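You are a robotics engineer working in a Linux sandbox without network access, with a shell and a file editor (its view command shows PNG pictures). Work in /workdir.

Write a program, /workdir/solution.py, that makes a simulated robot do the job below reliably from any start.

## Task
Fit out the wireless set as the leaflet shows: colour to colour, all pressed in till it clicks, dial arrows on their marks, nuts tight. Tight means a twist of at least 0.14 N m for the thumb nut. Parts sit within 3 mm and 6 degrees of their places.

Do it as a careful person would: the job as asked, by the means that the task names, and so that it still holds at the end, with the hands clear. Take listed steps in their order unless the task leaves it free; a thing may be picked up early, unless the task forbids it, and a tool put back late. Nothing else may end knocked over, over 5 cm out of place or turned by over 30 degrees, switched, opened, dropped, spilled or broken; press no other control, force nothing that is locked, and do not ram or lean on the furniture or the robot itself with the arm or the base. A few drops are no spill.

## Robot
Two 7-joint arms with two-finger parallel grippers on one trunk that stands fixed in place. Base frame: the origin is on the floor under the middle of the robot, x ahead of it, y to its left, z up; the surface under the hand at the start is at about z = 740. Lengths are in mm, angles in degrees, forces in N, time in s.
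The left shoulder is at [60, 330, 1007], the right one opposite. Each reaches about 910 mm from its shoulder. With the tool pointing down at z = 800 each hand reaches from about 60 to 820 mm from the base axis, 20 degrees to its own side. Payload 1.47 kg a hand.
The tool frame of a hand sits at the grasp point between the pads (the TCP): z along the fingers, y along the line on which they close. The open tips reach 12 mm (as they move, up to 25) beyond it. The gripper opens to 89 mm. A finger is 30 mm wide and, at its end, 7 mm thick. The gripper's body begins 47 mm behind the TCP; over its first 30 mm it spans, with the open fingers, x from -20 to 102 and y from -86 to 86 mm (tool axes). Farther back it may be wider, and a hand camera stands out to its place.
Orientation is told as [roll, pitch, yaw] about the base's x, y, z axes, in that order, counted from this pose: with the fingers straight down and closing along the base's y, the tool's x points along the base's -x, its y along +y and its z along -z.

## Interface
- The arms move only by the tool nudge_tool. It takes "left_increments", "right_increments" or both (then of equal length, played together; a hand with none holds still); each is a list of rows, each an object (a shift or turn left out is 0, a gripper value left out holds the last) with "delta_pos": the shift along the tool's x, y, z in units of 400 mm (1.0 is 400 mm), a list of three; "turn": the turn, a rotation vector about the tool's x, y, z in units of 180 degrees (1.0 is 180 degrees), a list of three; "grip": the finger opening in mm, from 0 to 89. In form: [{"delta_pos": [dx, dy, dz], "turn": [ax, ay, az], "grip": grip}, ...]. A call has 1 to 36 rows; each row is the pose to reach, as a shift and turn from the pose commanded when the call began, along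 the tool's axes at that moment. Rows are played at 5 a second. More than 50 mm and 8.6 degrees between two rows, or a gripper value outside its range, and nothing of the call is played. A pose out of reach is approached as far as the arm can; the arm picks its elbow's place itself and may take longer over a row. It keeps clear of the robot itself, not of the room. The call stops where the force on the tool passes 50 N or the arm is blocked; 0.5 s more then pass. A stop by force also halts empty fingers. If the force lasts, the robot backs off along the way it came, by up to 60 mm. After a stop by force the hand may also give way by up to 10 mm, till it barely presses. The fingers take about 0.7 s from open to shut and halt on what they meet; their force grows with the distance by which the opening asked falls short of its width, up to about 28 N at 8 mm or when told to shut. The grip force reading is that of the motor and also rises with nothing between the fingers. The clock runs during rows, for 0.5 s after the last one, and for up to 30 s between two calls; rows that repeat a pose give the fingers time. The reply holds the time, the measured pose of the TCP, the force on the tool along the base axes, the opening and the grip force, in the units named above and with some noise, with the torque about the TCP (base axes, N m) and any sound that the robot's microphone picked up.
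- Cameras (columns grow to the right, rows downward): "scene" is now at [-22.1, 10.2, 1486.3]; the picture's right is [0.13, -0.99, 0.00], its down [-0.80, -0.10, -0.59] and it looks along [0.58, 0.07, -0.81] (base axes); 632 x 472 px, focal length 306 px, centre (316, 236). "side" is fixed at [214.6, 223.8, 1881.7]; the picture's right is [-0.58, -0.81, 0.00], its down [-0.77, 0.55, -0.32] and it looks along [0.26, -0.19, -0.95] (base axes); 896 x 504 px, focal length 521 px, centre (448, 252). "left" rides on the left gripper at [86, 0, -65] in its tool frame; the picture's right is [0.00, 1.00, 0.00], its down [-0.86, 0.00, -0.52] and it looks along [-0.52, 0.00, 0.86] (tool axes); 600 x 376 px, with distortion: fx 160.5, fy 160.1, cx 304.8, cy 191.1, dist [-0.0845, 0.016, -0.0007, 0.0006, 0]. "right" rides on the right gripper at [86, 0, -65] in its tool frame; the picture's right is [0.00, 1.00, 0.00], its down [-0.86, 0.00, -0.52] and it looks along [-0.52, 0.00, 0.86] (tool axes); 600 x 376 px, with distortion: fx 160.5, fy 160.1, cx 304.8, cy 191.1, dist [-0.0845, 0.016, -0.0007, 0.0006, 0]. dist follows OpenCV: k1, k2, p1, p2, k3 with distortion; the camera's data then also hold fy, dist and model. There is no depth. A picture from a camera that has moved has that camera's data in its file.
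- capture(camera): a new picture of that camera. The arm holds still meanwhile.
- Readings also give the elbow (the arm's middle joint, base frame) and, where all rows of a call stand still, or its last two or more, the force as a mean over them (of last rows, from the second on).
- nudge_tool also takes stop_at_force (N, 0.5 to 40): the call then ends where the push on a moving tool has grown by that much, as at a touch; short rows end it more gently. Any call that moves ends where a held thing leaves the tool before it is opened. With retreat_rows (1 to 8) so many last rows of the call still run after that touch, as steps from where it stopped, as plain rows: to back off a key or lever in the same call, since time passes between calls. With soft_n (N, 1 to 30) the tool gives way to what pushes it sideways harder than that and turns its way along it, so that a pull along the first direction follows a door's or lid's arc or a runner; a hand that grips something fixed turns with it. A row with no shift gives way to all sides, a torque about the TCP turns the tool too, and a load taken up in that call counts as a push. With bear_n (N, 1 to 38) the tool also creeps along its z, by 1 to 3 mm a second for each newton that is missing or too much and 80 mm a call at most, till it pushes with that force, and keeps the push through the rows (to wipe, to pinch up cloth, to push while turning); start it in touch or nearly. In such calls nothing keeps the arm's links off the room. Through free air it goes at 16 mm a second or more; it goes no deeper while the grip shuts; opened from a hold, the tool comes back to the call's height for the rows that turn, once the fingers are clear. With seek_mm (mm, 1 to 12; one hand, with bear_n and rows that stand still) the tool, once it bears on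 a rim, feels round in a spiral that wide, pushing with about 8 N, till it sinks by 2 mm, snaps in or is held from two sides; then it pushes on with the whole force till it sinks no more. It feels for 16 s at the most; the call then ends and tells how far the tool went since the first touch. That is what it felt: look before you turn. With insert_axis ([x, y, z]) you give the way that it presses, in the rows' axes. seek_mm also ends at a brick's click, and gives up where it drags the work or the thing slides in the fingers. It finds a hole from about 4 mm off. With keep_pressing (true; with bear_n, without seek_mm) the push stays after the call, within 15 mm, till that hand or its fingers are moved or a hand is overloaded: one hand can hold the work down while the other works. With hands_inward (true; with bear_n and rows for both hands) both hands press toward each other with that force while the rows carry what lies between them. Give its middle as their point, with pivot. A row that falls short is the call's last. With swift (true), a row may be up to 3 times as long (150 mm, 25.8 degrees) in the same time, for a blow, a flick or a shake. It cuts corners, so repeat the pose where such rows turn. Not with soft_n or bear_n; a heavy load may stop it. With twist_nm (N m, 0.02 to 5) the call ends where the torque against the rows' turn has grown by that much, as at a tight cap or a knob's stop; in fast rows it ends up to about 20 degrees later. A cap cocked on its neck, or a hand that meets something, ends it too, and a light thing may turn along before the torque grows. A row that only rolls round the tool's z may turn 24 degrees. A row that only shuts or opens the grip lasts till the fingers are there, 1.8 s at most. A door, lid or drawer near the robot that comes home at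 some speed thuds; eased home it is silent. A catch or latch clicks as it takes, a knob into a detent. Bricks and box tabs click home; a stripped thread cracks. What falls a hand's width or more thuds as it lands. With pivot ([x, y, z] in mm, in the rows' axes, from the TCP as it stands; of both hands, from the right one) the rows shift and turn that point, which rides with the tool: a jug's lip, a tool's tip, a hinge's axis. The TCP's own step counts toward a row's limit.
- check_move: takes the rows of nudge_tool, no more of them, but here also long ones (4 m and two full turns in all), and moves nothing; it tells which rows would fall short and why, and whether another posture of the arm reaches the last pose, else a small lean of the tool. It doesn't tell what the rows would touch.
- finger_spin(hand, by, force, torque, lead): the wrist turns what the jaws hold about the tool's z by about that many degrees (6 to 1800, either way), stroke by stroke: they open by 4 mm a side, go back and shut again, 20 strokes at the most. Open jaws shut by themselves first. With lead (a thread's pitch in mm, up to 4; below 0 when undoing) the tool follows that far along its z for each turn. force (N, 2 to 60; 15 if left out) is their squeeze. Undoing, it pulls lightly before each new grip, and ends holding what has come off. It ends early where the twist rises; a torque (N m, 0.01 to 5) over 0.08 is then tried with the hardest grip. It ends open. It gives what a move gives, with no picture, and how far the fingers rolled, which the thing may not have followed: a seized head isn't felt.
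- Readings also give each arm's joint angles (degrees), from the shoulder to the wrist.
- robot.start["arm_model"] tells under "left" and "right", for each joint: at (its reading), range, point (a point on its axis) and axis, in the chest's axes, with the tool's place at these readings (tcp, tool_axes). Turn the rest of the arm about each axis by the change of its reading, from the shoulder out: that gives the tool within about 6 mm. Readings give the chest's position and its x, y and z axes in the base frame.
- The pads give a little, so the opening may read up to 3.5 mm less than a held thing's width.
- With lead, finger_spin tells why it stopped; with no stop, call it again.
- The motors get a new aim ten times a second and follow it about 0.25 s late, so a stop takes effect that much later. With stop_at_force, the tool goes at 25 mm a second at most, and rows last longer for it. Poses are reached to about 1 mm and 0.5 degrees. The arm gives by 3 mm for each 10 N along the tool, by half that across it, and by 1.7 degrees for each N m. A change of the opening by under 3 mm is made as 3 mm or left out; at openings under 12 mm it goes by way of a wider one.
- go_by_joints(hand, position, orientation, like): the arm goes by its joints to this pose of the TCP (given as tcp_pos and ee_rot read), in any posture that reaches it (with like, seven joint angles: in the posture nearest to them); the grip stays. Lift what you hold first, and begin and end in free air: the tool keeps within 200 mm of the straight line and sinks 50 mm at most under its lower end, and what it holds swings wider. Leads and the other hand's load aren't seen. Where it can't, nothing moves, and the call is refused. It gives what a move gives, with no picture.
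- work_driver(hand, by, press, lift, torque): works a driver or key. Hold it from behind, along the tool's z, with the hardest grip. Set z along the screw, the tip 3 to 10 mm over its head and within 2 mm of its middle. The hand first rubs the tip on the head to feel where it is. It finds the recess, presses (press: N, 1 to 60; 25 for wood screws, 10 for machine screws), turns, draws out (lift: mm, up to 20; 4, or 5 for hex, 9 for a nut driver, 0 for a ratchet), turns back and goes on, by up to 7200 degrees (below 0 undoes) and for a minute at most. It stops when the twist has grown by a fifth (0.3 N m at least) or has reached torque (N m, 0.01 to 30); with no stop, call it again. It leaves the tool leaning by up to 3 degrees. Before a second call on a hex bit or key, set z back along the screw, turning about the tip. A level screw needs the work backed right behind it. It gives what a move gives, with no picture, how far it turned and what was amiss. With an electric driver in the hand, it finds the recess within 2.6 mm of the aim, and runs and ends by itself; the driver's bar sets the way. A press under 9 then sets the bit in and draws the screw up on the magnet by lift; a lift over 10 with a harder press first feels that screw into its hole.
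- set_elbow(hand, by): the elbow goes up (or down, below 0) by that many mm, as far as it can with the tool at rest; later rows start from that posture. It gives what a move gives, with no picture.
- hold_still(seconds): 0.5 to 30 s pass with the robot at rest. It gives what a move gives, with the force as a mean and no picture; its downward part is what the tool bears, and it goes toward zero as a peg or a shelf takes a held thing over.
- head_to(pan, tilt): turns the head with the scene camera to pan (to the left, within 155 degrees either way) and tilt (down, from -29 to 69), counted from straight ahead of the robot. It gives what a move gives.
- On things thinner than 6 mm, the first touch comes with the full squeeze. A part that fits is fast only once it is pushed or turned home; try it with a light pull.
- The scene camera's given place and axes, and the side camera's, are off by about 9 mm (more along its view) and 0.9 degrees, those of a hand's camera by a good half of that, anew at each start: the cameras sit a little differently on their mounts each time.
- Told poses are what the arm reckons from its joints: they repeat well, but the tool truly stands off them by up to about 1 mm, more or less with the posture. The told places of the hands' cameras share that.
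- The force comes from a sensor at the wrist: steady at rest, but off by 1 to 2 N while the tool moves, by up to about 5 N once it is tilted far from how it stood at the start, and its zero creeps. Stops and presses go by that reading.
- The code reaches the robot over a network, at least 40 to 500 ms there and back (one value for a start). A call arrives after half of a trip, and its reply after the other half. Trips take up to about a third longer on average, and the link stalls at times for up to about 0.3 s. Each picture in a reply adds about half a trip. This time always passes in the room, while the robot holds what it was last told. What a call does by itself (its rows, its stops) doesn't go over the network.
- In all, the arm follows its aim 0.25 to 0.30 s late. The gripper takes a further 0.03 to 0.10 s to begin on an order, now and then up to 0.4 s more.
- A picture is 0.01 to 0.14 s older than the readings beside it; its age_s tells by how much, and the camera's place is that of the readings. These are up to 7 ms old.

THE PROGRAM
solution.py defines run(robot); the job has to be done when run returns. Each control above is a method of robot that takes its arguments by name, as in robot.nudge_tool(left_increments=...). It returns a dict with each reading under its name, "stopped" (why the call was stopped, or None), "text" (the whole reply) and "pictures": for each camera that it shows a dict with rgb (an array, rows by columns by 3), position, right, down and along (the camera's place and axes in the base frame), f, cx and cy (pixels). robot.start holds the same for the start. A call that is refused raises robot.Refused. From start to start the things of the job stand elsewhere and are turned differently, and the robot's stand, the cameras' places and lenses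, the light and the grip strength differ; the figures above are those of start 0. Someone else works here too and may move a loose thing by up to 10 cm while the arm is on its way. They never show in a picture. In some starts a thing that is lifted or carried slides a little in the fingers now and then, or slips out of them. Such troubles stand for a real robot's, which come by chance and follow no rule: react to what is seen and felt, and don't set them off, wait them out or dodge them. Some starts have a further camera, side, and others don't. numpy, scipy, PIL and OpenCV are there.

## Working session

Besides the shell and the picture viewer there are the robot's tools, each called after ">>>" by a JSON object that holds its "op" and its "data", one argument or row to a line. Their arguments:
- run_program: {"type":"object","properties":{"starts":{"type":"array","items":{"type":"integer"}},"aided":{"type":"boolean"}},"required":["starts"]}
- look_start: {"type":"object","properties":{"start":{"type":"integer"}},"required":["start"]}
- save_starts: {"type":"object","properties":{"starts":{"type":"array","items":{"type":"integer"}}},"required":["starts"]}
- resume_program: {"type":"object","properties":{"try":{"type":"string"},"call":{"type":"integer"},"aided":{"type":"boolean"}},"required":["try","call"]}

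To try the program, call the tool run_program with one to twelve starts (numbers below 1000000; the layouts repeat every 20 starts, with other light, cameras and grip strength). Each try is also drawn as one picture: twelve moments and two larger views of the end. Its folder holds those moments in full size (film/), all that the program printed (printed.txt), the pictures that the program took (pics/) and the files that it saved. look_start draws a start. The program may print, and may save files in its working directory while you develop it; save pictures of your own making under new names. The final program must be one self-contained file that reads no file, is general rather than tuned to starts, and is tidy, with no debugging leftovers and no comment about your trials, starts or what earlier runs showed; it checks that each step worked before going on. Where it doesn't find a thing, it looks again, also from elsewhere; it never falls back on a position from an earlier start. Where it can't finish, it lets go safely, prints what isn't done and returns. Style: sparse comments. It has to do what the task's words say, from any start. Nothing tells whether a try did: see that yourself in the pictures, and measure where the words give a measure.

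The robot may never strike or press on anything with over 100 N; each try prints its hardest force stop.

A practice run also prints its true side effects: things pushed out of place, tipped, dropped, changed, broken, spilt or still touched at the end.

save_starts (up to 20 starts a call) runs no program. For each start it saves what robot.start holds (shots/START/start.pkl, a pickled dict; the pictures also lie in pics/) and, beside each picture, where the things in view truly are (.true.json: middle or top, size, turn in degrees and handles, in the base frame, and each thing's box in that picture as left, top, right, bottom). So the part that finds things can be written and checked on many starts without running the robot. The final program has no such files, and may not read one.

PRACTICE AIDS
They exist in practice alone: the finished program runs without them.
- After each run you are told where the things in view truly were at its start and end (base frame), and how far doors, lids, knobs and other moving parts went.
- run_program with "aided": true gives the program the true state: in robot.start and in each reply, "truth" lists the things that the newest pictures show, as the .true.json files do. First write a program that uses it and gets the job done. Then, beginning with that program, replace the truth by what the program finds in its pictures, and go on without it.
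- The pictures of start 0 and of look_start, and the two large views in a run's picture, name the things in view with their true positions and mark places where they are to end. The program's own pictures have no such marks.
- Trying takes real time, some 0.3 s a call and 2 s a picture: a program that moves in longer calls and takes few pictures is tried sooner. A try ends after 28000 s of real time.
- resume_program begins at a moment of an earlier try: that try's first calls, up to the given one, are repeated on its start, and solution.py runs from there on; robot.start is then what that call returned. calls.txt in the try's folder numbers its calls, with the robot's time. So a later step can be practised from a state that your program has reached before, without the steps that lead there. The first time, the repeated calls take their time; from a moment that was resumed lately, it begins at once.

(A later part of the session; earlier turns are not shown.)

View /workdir/v/a.png

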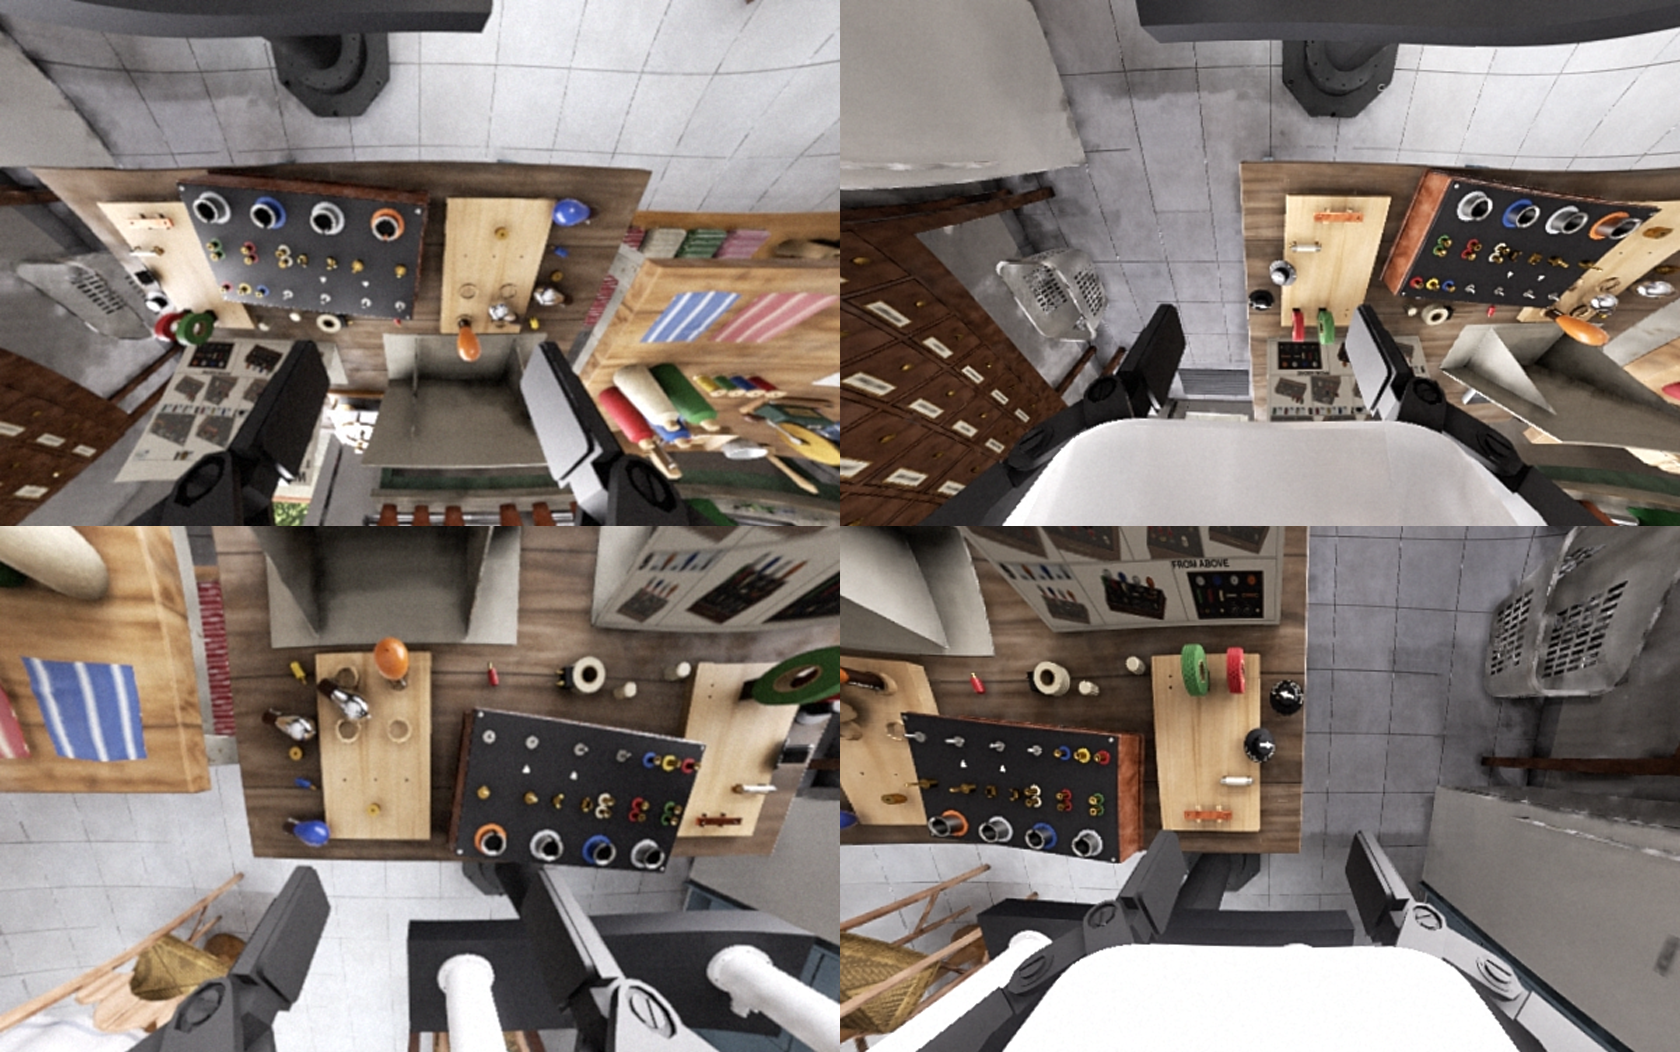

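```bash
cd /workdir; wc -l src/*.py; ls dev | head -100
```

```text
gripper (tool frame): pad 30 wide x37 long, 7 thick at tip(9 from 10 back); tip(w)=12+sqrt(55^2-(35.5-(89-w)/2)^2)-42; knuckle z -18..-45, y w/2-2..w/2+17; linkage corner z-50,y=w/2+40;
 body z<-47: y+-48, x+-20 widening to +-38 at z-140; camera = 20mm cube centred (91.7,0,-74.4) on a stalk => camera-low tilt up to ~42deg on a table, camera-high ~65
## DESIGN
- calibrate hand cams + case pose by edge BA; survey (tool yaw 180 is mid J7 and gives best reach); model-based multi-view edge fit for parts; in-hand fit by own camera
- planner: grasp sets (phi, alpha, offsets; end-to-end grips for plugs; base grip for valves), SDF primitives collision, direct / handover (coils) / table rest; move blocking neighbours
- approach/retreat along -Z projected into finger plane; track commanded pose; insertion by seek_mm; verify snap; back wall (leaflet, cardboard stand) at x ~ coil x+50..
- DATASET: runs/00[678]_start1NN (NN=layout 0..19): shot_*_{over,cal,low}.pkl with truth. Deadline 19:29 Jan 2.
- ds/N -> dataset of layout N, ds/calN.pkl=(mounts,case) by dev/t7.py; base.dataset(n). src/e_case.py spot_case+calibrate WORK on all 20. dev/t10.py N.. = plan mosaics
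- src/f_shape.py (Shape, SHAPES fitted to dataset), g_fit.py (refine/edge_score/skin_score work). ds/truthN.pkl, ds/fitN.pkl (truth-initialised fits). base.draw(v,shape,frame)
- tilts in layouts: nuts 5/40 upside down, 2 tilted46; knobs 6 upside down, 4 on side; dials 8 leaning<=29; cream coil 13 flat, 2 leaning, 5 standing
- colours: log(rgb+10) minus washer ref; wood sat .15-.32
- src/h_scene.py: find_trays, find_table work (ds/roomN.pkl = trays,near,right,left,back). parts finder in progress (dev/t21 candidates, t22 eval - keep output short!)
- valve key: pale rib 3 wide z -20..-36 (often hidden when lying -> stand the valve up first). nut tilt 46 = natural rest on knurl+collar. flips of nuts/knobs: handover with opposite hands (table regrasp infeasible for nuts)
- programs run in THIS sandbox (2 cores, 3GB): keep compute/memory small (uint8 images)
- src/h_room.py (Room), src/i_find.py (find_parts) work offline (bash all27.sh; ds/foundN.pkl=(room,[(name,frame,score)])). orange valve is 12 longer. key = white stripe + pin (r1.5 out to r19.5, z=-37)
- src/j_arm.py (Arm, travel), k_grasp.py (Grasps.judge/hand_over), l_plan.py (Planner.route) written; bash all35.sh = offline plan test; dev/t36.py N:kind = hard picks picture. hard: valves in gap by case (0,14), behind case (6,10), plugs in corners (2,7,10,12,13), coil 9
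   98 src/a_geom.py
   66 src/b_kin.py
   86 src/c_solid.py
   83 src/d_view.py
  128 src/e_case.py
  133 src/f_shape.py
   93 src/g_fit.py
  123 src/h_room.py
  202 src/i_find.py
  168 src/j_arm.py
  123 src/k_grasp.py
  140 src/l_plan.py
 1443 total
base.py
col.pkl
ex2.py
ex3.py
ex4.py
exlib.py
m0.pkl
t1.py
t10.py
t11.py
t12.py
t13.py
t14.py
t15.py
t16.py
t17.py
t18.py
t19.py
t2.py
t20.py
t21.py
t22.py
t23.py
t24.py
t25.py
t26.py
t27.py
t28.py
t29.py
t3.py
t30.py
t31.py
t32.py
t33.py
t34.py
t35.py
t36.py
t37.py
t4.py
t5.py
t6.py
t7.py
t8.py
t9.py
t_kin.py
```

```bash
cd /workdir; cat src/a_geom.py src/b_kin.py src/c_solid.py src/d_view.py
```

```text
"""Fit out the wireless set: link, nuts, cartridge, knobs, dials, plugs, coils, valves."""
import itertools
from dataclasses import dataclass, field
from functools import cached_property

import cv2
import numpy as np
from scipy import ndimage
from scipy.optimize import least_squares
from scipy.spatial.transform import Rotation

X, Y, Z = np.eye(3)
HANDS = ("left", "right")
TOOL_DOWN = np.diag([-1.0, 1.0, -1.0])


# ---------------------------------------------------------------- geometry

def unit(v):
    v = np.asarray(v, float)
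    return v / np.maximum(np.linalg.norm(v, axis=-1, keepdims=True), 1e-12)


def dot(a, b):
    return np.sum(np.multiply(a, b), axis=-1)


def wrap(degrees, period=360.0):
    return (degrees + period / 2) % period - period / 2


def spin(axis, degrees):
    """Rotation matrices about unit axes; both arguments broadcast."""
    axis, angle = np.asarray(axis, float), np.radians(degrees)[..., None, None]
    cross = np.cross(np.eye(3), axis[..., None, :])
    return np.eye(3) + np.sin(angle) * cross + (1 - np.cos(angle)) * (cross @ cross)


def turned(rot, v):
    return np.einsum("...ij,...j->...i", rot, v)


def angle_about(axis, a, b):
    return np.degrees(np.arctan2(dot(axis, np.cross(a, b)), dot(a, b) - dot(axis, a) * dot(axis, b)))


def angle_between(a, b):
    return np.degrees(np.arccos(np.clip(dot(unit(a), unit(b)), -1, 1)))


def align(a, b):
    """The least rotation that takes direction a to direction b."""
    return spin(unit(np.cross(a, b) + 1e-9 * X), angle_between(a, b))


def pose(rot=None, pos=(0, 0, 0)):
    rot, pos = np.eye(3) if rot is None else np.asarray(rot), np.asarray(pos, float)
    out = np.zeros(np.broadcast_shapes(rot.shape[:-2], pos.shape[:-1]) + (4, 4))
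    out[..., :3, :3], out[..., :3, 3], out[..., 3, 3] = rot, pos, 1
    return out


def inverse(frame):
    back = np.swapaxes(frame[..., :3, :3], -1, -2)
    return pose(back, -turned(back, frame[..., :3, 3]))


def carry(frame, points):
    return np.asarray(points) @ np.swapaxes(frame[..., :3, :3], -1, -2) + frame[..., None, :3, 3]


def shifted(frame, shift):
    return pose(frame[..., :3, :3], frame[..., :3, 3] + shift)


def twist(six):
    """A pose from a shift (mm) and a rotation vector (degrees)."""
    return pose(Rotation.from_rotvec(six[3:], degrees=True).as_matrix(), six[:3])


def untwist(frame):
    return np.r_[frame[:3, 3], Rotation.from_matrix(frame[:3, :3]).as_rotvec(degrees=True)]


def between(a, b, share):
    return a @ twist(untwist(inverse(a) @ b) * share)


def from_angles(angles):
    return Rotation.from_euler("xyz", angles, degrees=True).as_matrix() @ TOOL_DOWN


def to_angles(rot):
    m = rot @ TOOL_DOWN
    yaw = np.degrees(np.arctan2(m[1, 0], m[0, 0]))
    m = spin(Z, -yaw) @ m
    return [float(np.degrees(np.arctan2(-m[1, 2], m[1, 1]))), float(np.degrees(np.arctan2(-m[2, 0], m[0, 0]))), float(yaw)]


# ---------------------------------------------------------------- arm kinematics

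class Kinematics:
    """Forward and closed-form inverse kinematics of a 7-joint arm with a ball shoulder."""

    def __init__(self, model, chest):
        points, axes, frame = [], [], chest
        for point, axis, at in zip(model["point"], unit(model["axis"]), model["at"]):
            points.append(carry(frame, [point])[0])
            axes.append(frame[:3, :3] @ axis)
            frame = frame @ self.hinge(np.array(point), axis, -at)
        self.points, self.axes = np.array(points), np.array(axes)
        self.tool = frame @ pose(Rotation.from_matrix(np.array(model["tool_axes"]).T).as_matrix(), model["tcp"])
        self.low, self.high = np.array(model["range"], float).T
        self.shoulder = self.points[0]

    @staticmethod
    def hinge(point, axis, degrees):
        rot = spin(axis, degrees)
        return pose(rot, point - rot @ point)

    def forward(self, q):
        """Tool poses and the seven joints' places for joint angles q[..., 7]."""
        q, frame, places = np.asarray(q, float), np.eye(4), []
        for k in range(7):
            frame = frame @ self.hinge(self.points[k], self.axes[k], q[..., k])
            places.append(turned(frame[..., :3, :3], self.points[k]) + frame[..., :3, 3])
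        return frame @ self.tool, np.stack(places, axis=-2)

    def postures(self, tools, step=10.0):
        """All postures for tool poses [n, 4, 4], the last joint sampled: pose index, angles, slack in reach."""
        w, p = self.axes, self.points
        rolls = np.arange(self.low[6] + 5, self.high[6] - 4, step)
        rest = (tools @ inverse(self.tool))[:, None] @ self.hinge(p[6], w[6], -rolls)
        reach = turned(rest[..., :3, :3], p[4]) + rest[..., :3, 3] - self.shoulder
        upper, fore = self.shoulder - p[3], p[4] - p[3]
        a, b, span = np.linalg.norm(upper), np.linalg.norm(fore), np.linalg.norm(reach, axis=-1)
        index, k = np.nonzero((span < a + b - 1) & (span > 150))
        rest, reach, span, q7 = rest[index, k, :3, :3], reach[index, k], span[index, k], rolls[k]
        middle, folded = (self.low + self.high) / 2, angle_about(w[3], fore, upper)
        q4 = folded + np.sign(wrap(middle[3] - folded)) * np.degrees(np.arccos((a * a + b * b - span ** 2) / (2 * a * b)))
        bend, line, axis6 = spin(w[3], q4), unit(reach), rest @ w[5]
        base = align(bend @ fore - upper, line)
        axis5 = turned(base, bend @ w[4])
        along = dot(axis5, line) * dot(axis6, line)
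        c, s = dot(axis5, axis6) - along, dot(np.cross(line, axis5), axis6)
        ratio = -along / np.maximum(np.hypot(c, s), 1e-9)
        found = []
        for side, lean in itertools.product((1, -1), (1, -1)):
            ball = spin(line, np.degrees(np.arctan2(s, c) + side * np.arccos(np.clip(ratio, -1, 1)))) @ base
            q2 = lean * angle_between(ball @ w[2], w[2])
            tip = spin(w[1], q2)
            q1 = angle_about(w[0], tip @ w[2], ball @ w[2])
            q3 = angle_about(w[2], w[1], turned(np.swapaxes(spin(w[0], q1) @ tip, 1, 2), ball @ w[1]))
            wrist = np.swapaxes(ball @ bend, 1, 2) @ rest
            q5 = angle_about(w[4], w[5], wrist @ w[5])
            q6 = angle_about(w[5], w[4], turned(spin(w[4], -q5), wrist @ w[4]))
            q = wrap(np.c_[q1, q2, q3, q4, q5, q6, q7] - middle) + middle
            good = (np.abs(ratio) <= 1) & (self.margin(q) > 0)
            found.append((index[good], q[good], (a + b - span)[good]))
        return [np.concatenate(column) for column in zip(*found)]

    def margin(self, q):
        return np.min(np.minimum(q - self.low, self.high - q), axis=-1)

# ---------------------------------------------------------------- solids

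class Solids:
    """A set of boxes and cylinders (about their z), for clearance and for lines of sight."""

    def __init__(self, frames=(), halves=(), rounded=()):
        self.frames = np.array(frames, float).reshape(-1, 4, 4)
        self.halves = np.array(halves, float).reshape(-1, 3)
        self.rounded = np.array(rounded, bool)

    def __add__(self, other):
        return Solids(np.r_[self.frames, other.frames], np.r_[self.halves, other.halves], np.r_[self.rounded, other.rounded])

    def __getitem__(self, keep):
        return Solids(self.frames[keep], self.halves[keep], self.rounded[keep])

    def moved(self, frame):
        return Solids(frame @ self.frames, self.halves, self.rounded)

    def grown(self, by):
        return Solids(self.frames, np.maximum(self.halves + by, 0.01), self.rounded)

    def local(self, points):
        back = inverse(self.frames)
        flat = np.reshape(points, (-1, 3)).astype(np.float32)
        return [flat @ back[:, k, :3].T.astype(np.float32) + back[:, k, 3].astype(np.float32) for k in range(3)]

    def distances(self, points):
        x, y, z = np.abs(self.local(points))
        halves = self.halves.astype(np.float32)
        x, y = np.where(self.rounded, np.hypot(x, y), x) - halves[:, 0], np.where(self.rounded, np.float32(-1e4), y - halves[:, 1])
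        z = z - halves[:, 2]
        deepest = np.maximum(np.maximum(x, y), z)
        outside = np.sqrt(np.maximum(x, 0) ** 2 + np.maximum(y, 0) ** 2 + np.maximum(z, 0) ** 2)
        return (outside + np.minimum(deepest, 0)).reshape(np.shape(points)[:-1] + (len(halves),))

    def distance(self, points):
        return self.distances(points).min(axis=-1, initial=1e3)

    def near(self, point, reach):
        return self[self.distances(point) < reach]

    def hide(self, points, eye):
        """Whether a solid lies between each point and the eye."""
        start, end = np.array(self.local(points)), np.array(self.local(eye))
        way = end - start + 1e-6
        edges = np.array([(side * self.halves.T[:, None] - start) / way for side in (-1, 1)])
        enter, leave = edges.min(axis=0), edges.max(axis=0)
        a, b = np.sum(way[:2] ** 2, axis=0), np.sum(way[:2] * start[:2], axis=0)
        root = b * b - a * (np.sum(start[:2] ** 2, axis=0) - self.halves[:, 0] ** 2)
        half = np.sqrt(np.maximum(root, 0))
        enter[:2] = np.where(self.rounded, (-b - half) / a, enter[:2])
        leave[:2] = np.where(self.rounded, (-b + half) / a, leave[:2])
        hit = np.maximum(enter.max(axis=0), 0) < np.minimum(leave.min(axis=0), 1)
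        return hit.any(axis=1).reshape(np.shape(points)[:-1])


def box(xs, ys, zs):
    low, high = np.sort([xs, ys, zs], axis=1).T
    return Solids([pose(pos=(low + high) / 2)], [(high - low) / 2], [False])


def post(radius, bottom, top, x=0.0, y=0.0):
    return Solids([pose(pos=[x, y, (bottom + top) / 2])], [[radius, radius, (top - bottom) / 2]], [True])


def union(solids):
    return sum(solids, Solids())


def tip_reach(width):
    """How far the finger tips stand beyond the TCP at this opening."""
    return np.sqrt(55.0 ** 2 - (35.5 - (89 - width) / 2) ** 2) - 30


def gripper_solids(width):
    tip, half = tip_reach(width), width / 2
    solids = box((-21, 21), (-49, 49), (-140, -47))
    for side in (-1, 1):
        solids += box((-15, 15), (side * half, side * (half + 8)), (tip - 42, tip))
        solids += box((-13, 13), (side * (half - 1), side * (half + 17)), (tip - 70, tip - 42))
        solids += box((-10, 10), (side * half, side * (half + 29)), (-75, tip - 53))
        solids += box((-10, 10), (side * half, side * (half + 42)), (-75, tip - 63))
    return solids


# ---------------------------------------------------------------- cameras

# hue and its leeway (degrees), least and most saturation, least and most lightness; all against plain steel
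TONES = {
    "none": (0, 999, 9, 9, 9, 9), "red": (0, 16, 0.5, 9, -9, 9), "blue": (111, 26, 0.24, 9, -9, 9), "green": (-128, 24, 0.3, 9, -9, 9),
    "yellow": (-82, 9, 0.38, 9, -1.4, 9), "brass": (-65, 13, 0.39, 9, -9, 9), "orange": (-46, 12, 0.46, 9, -1.5, 9),
    "copper": (-37, 10, 0.42, 9, -1.6, 9), "cream": (0, 999, -1, 0.15, -0.7, 9), "silver": (0, 999, -1, 0.125, -9, 9),
    "black": (0, 999, -1, 0.14, -9, -0.6), "hole": (0, 999, -1, 9, -9, -0.7), "brown": (-18, 19, 0.14, 0.6, -9, -0.75),
    "pine": (-59, 13, 0.13, 0.42, -0.55, 9), "wood": (-45, 30, 0.11, 0.45, -9, 9), "white": (0, 999, -1, 0.2, -0.7, 9)}
PAINTS, TONE_TABLE = list(TONES), np.array(list(TONES.values()), np.float32).T


def tone(rgb):
    red, green, blue = np.moveaxis(np.log(rgb + np.float32(10)), -1, 0)
    return np.array([(red + green + blue) / 3, red - green, blue - green])


def ramp(value, width):
    return np.clip(0.5 + value / width, 0, 1)


@dataclass(eq=False)
class Camera:
    """How a camera sits off its told place, and the tone in which it shows steel."""
    mount: np.ndarray = field(default_factory=pose)
    steel: tuple = (5.0, 0.0, 0.0)


class View:
    def __init__(self, camera, picture, tool, width):
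        axes = np.column_stack([picture["right"], picture["down"], picture["along"]])
        self.told = pose(Rotation.from_matrix(axes).as_matrix(), picture["position"])
        self.camera, self.tool, self.gripper = camera, tool, gripper_solids(width).grown(1.0).moved(tool)
        self.image = np.asarray(picture["rgb"], np.uint8)
        self.focus = np.array([picture["f"], picture.get("fy", picture["f"])], float)
        self.centre = np.array([picture["cx"], picture["cy"]], float) - 0.5
        self.lens = np.array(picture.get("dist", np.zeros(5)), float)

    @property
    def frame(self):
        return self.told @ self.camera.mount

    @property
    def eye(self):
        return self.frame[:3, 3]

    def project(self, points):
        frame = self.frame
        local = (points - frame[:3, 3]) @ frame[:3, :3]
        depth = np.maximum(local[..., 2], 1e-3)
        x, y = np.clip(local[..., 0] / depth, -5, 5), np.clip(local[..., 1] / depth, -5, 5)
        k1, k2, p1, p2, k3 = self.lens
        r2 = x * x + y * y
        gain = 1 + r2 * (k1 + r2 * (k2 + r2 * k3))
        u = x * gain + 2 * p1 * x * y + p2 * (r2 + 2 * x * x)
        v = y * gain + 2 * p2 * x * y + p1 * (r2 + 2 * y * y)
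        return np.stack([u, v], axis=-1) * self.focus + self.centre

    def shows(self, points, cover=Solids()):
        """Whether points lie in the picture, hidden neither by the cover nor by the camera's own gripper."""
        pixels, size = self.project(points), np.array(self.image.shape[1::-1])
        good = (unit(points - self.eye) @ self.frame[:3, 2] > 0.3) & np.all((pixels > 4) & (pixels < size - 5), axis=-1)
        good[good] = ~(cover + self.gripper).hide(points[good], self.eye)
        return good

    def sample(self, pixels):
        flat = np.asarray(pixels, np.float32).reshape(-1, 2)
        grid = np.r_[flat, np.zeros((1024 - len(flat) % 1024, 2), np.float32)].reshape(-1, 1024, 2)
        values = cv2.remap(self.image, grid, None, cv2.INTER_LINEAR, borderMode=cv2.BORDER_REPLICATE)
        return values.reshape(-1, 3)[:len(flat)].reshape(np.shape(pixels)[:-1] + (3,)).astype(np.float32)

    def tones(self, pixels):
        return [layer - np.float32(steel) for layer, steel in zip(tone(self.sample(pixels)), self.camera.steel)]

    def paint(self, pixels, paints):
        """How well, from 0 to 1, the pixels have these paints (indices into PAINTS)."""
        light, a, b = self.tones(pixels)
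        hue, saturation = np.degrees(np.arctan2(b, a)), np.hypot(a, b)
        middle, leeway, pale, vivid, dark, bright = TONE_TABLE[:, paints]
        return (ramp(leeway - np.abs(hue - middle), 10) * ramp(np.minimum(saturation - pale, vivid - saturation), 0.1)
                * ramp(np.minimum(light - dark, bright - light), 0.6))
```

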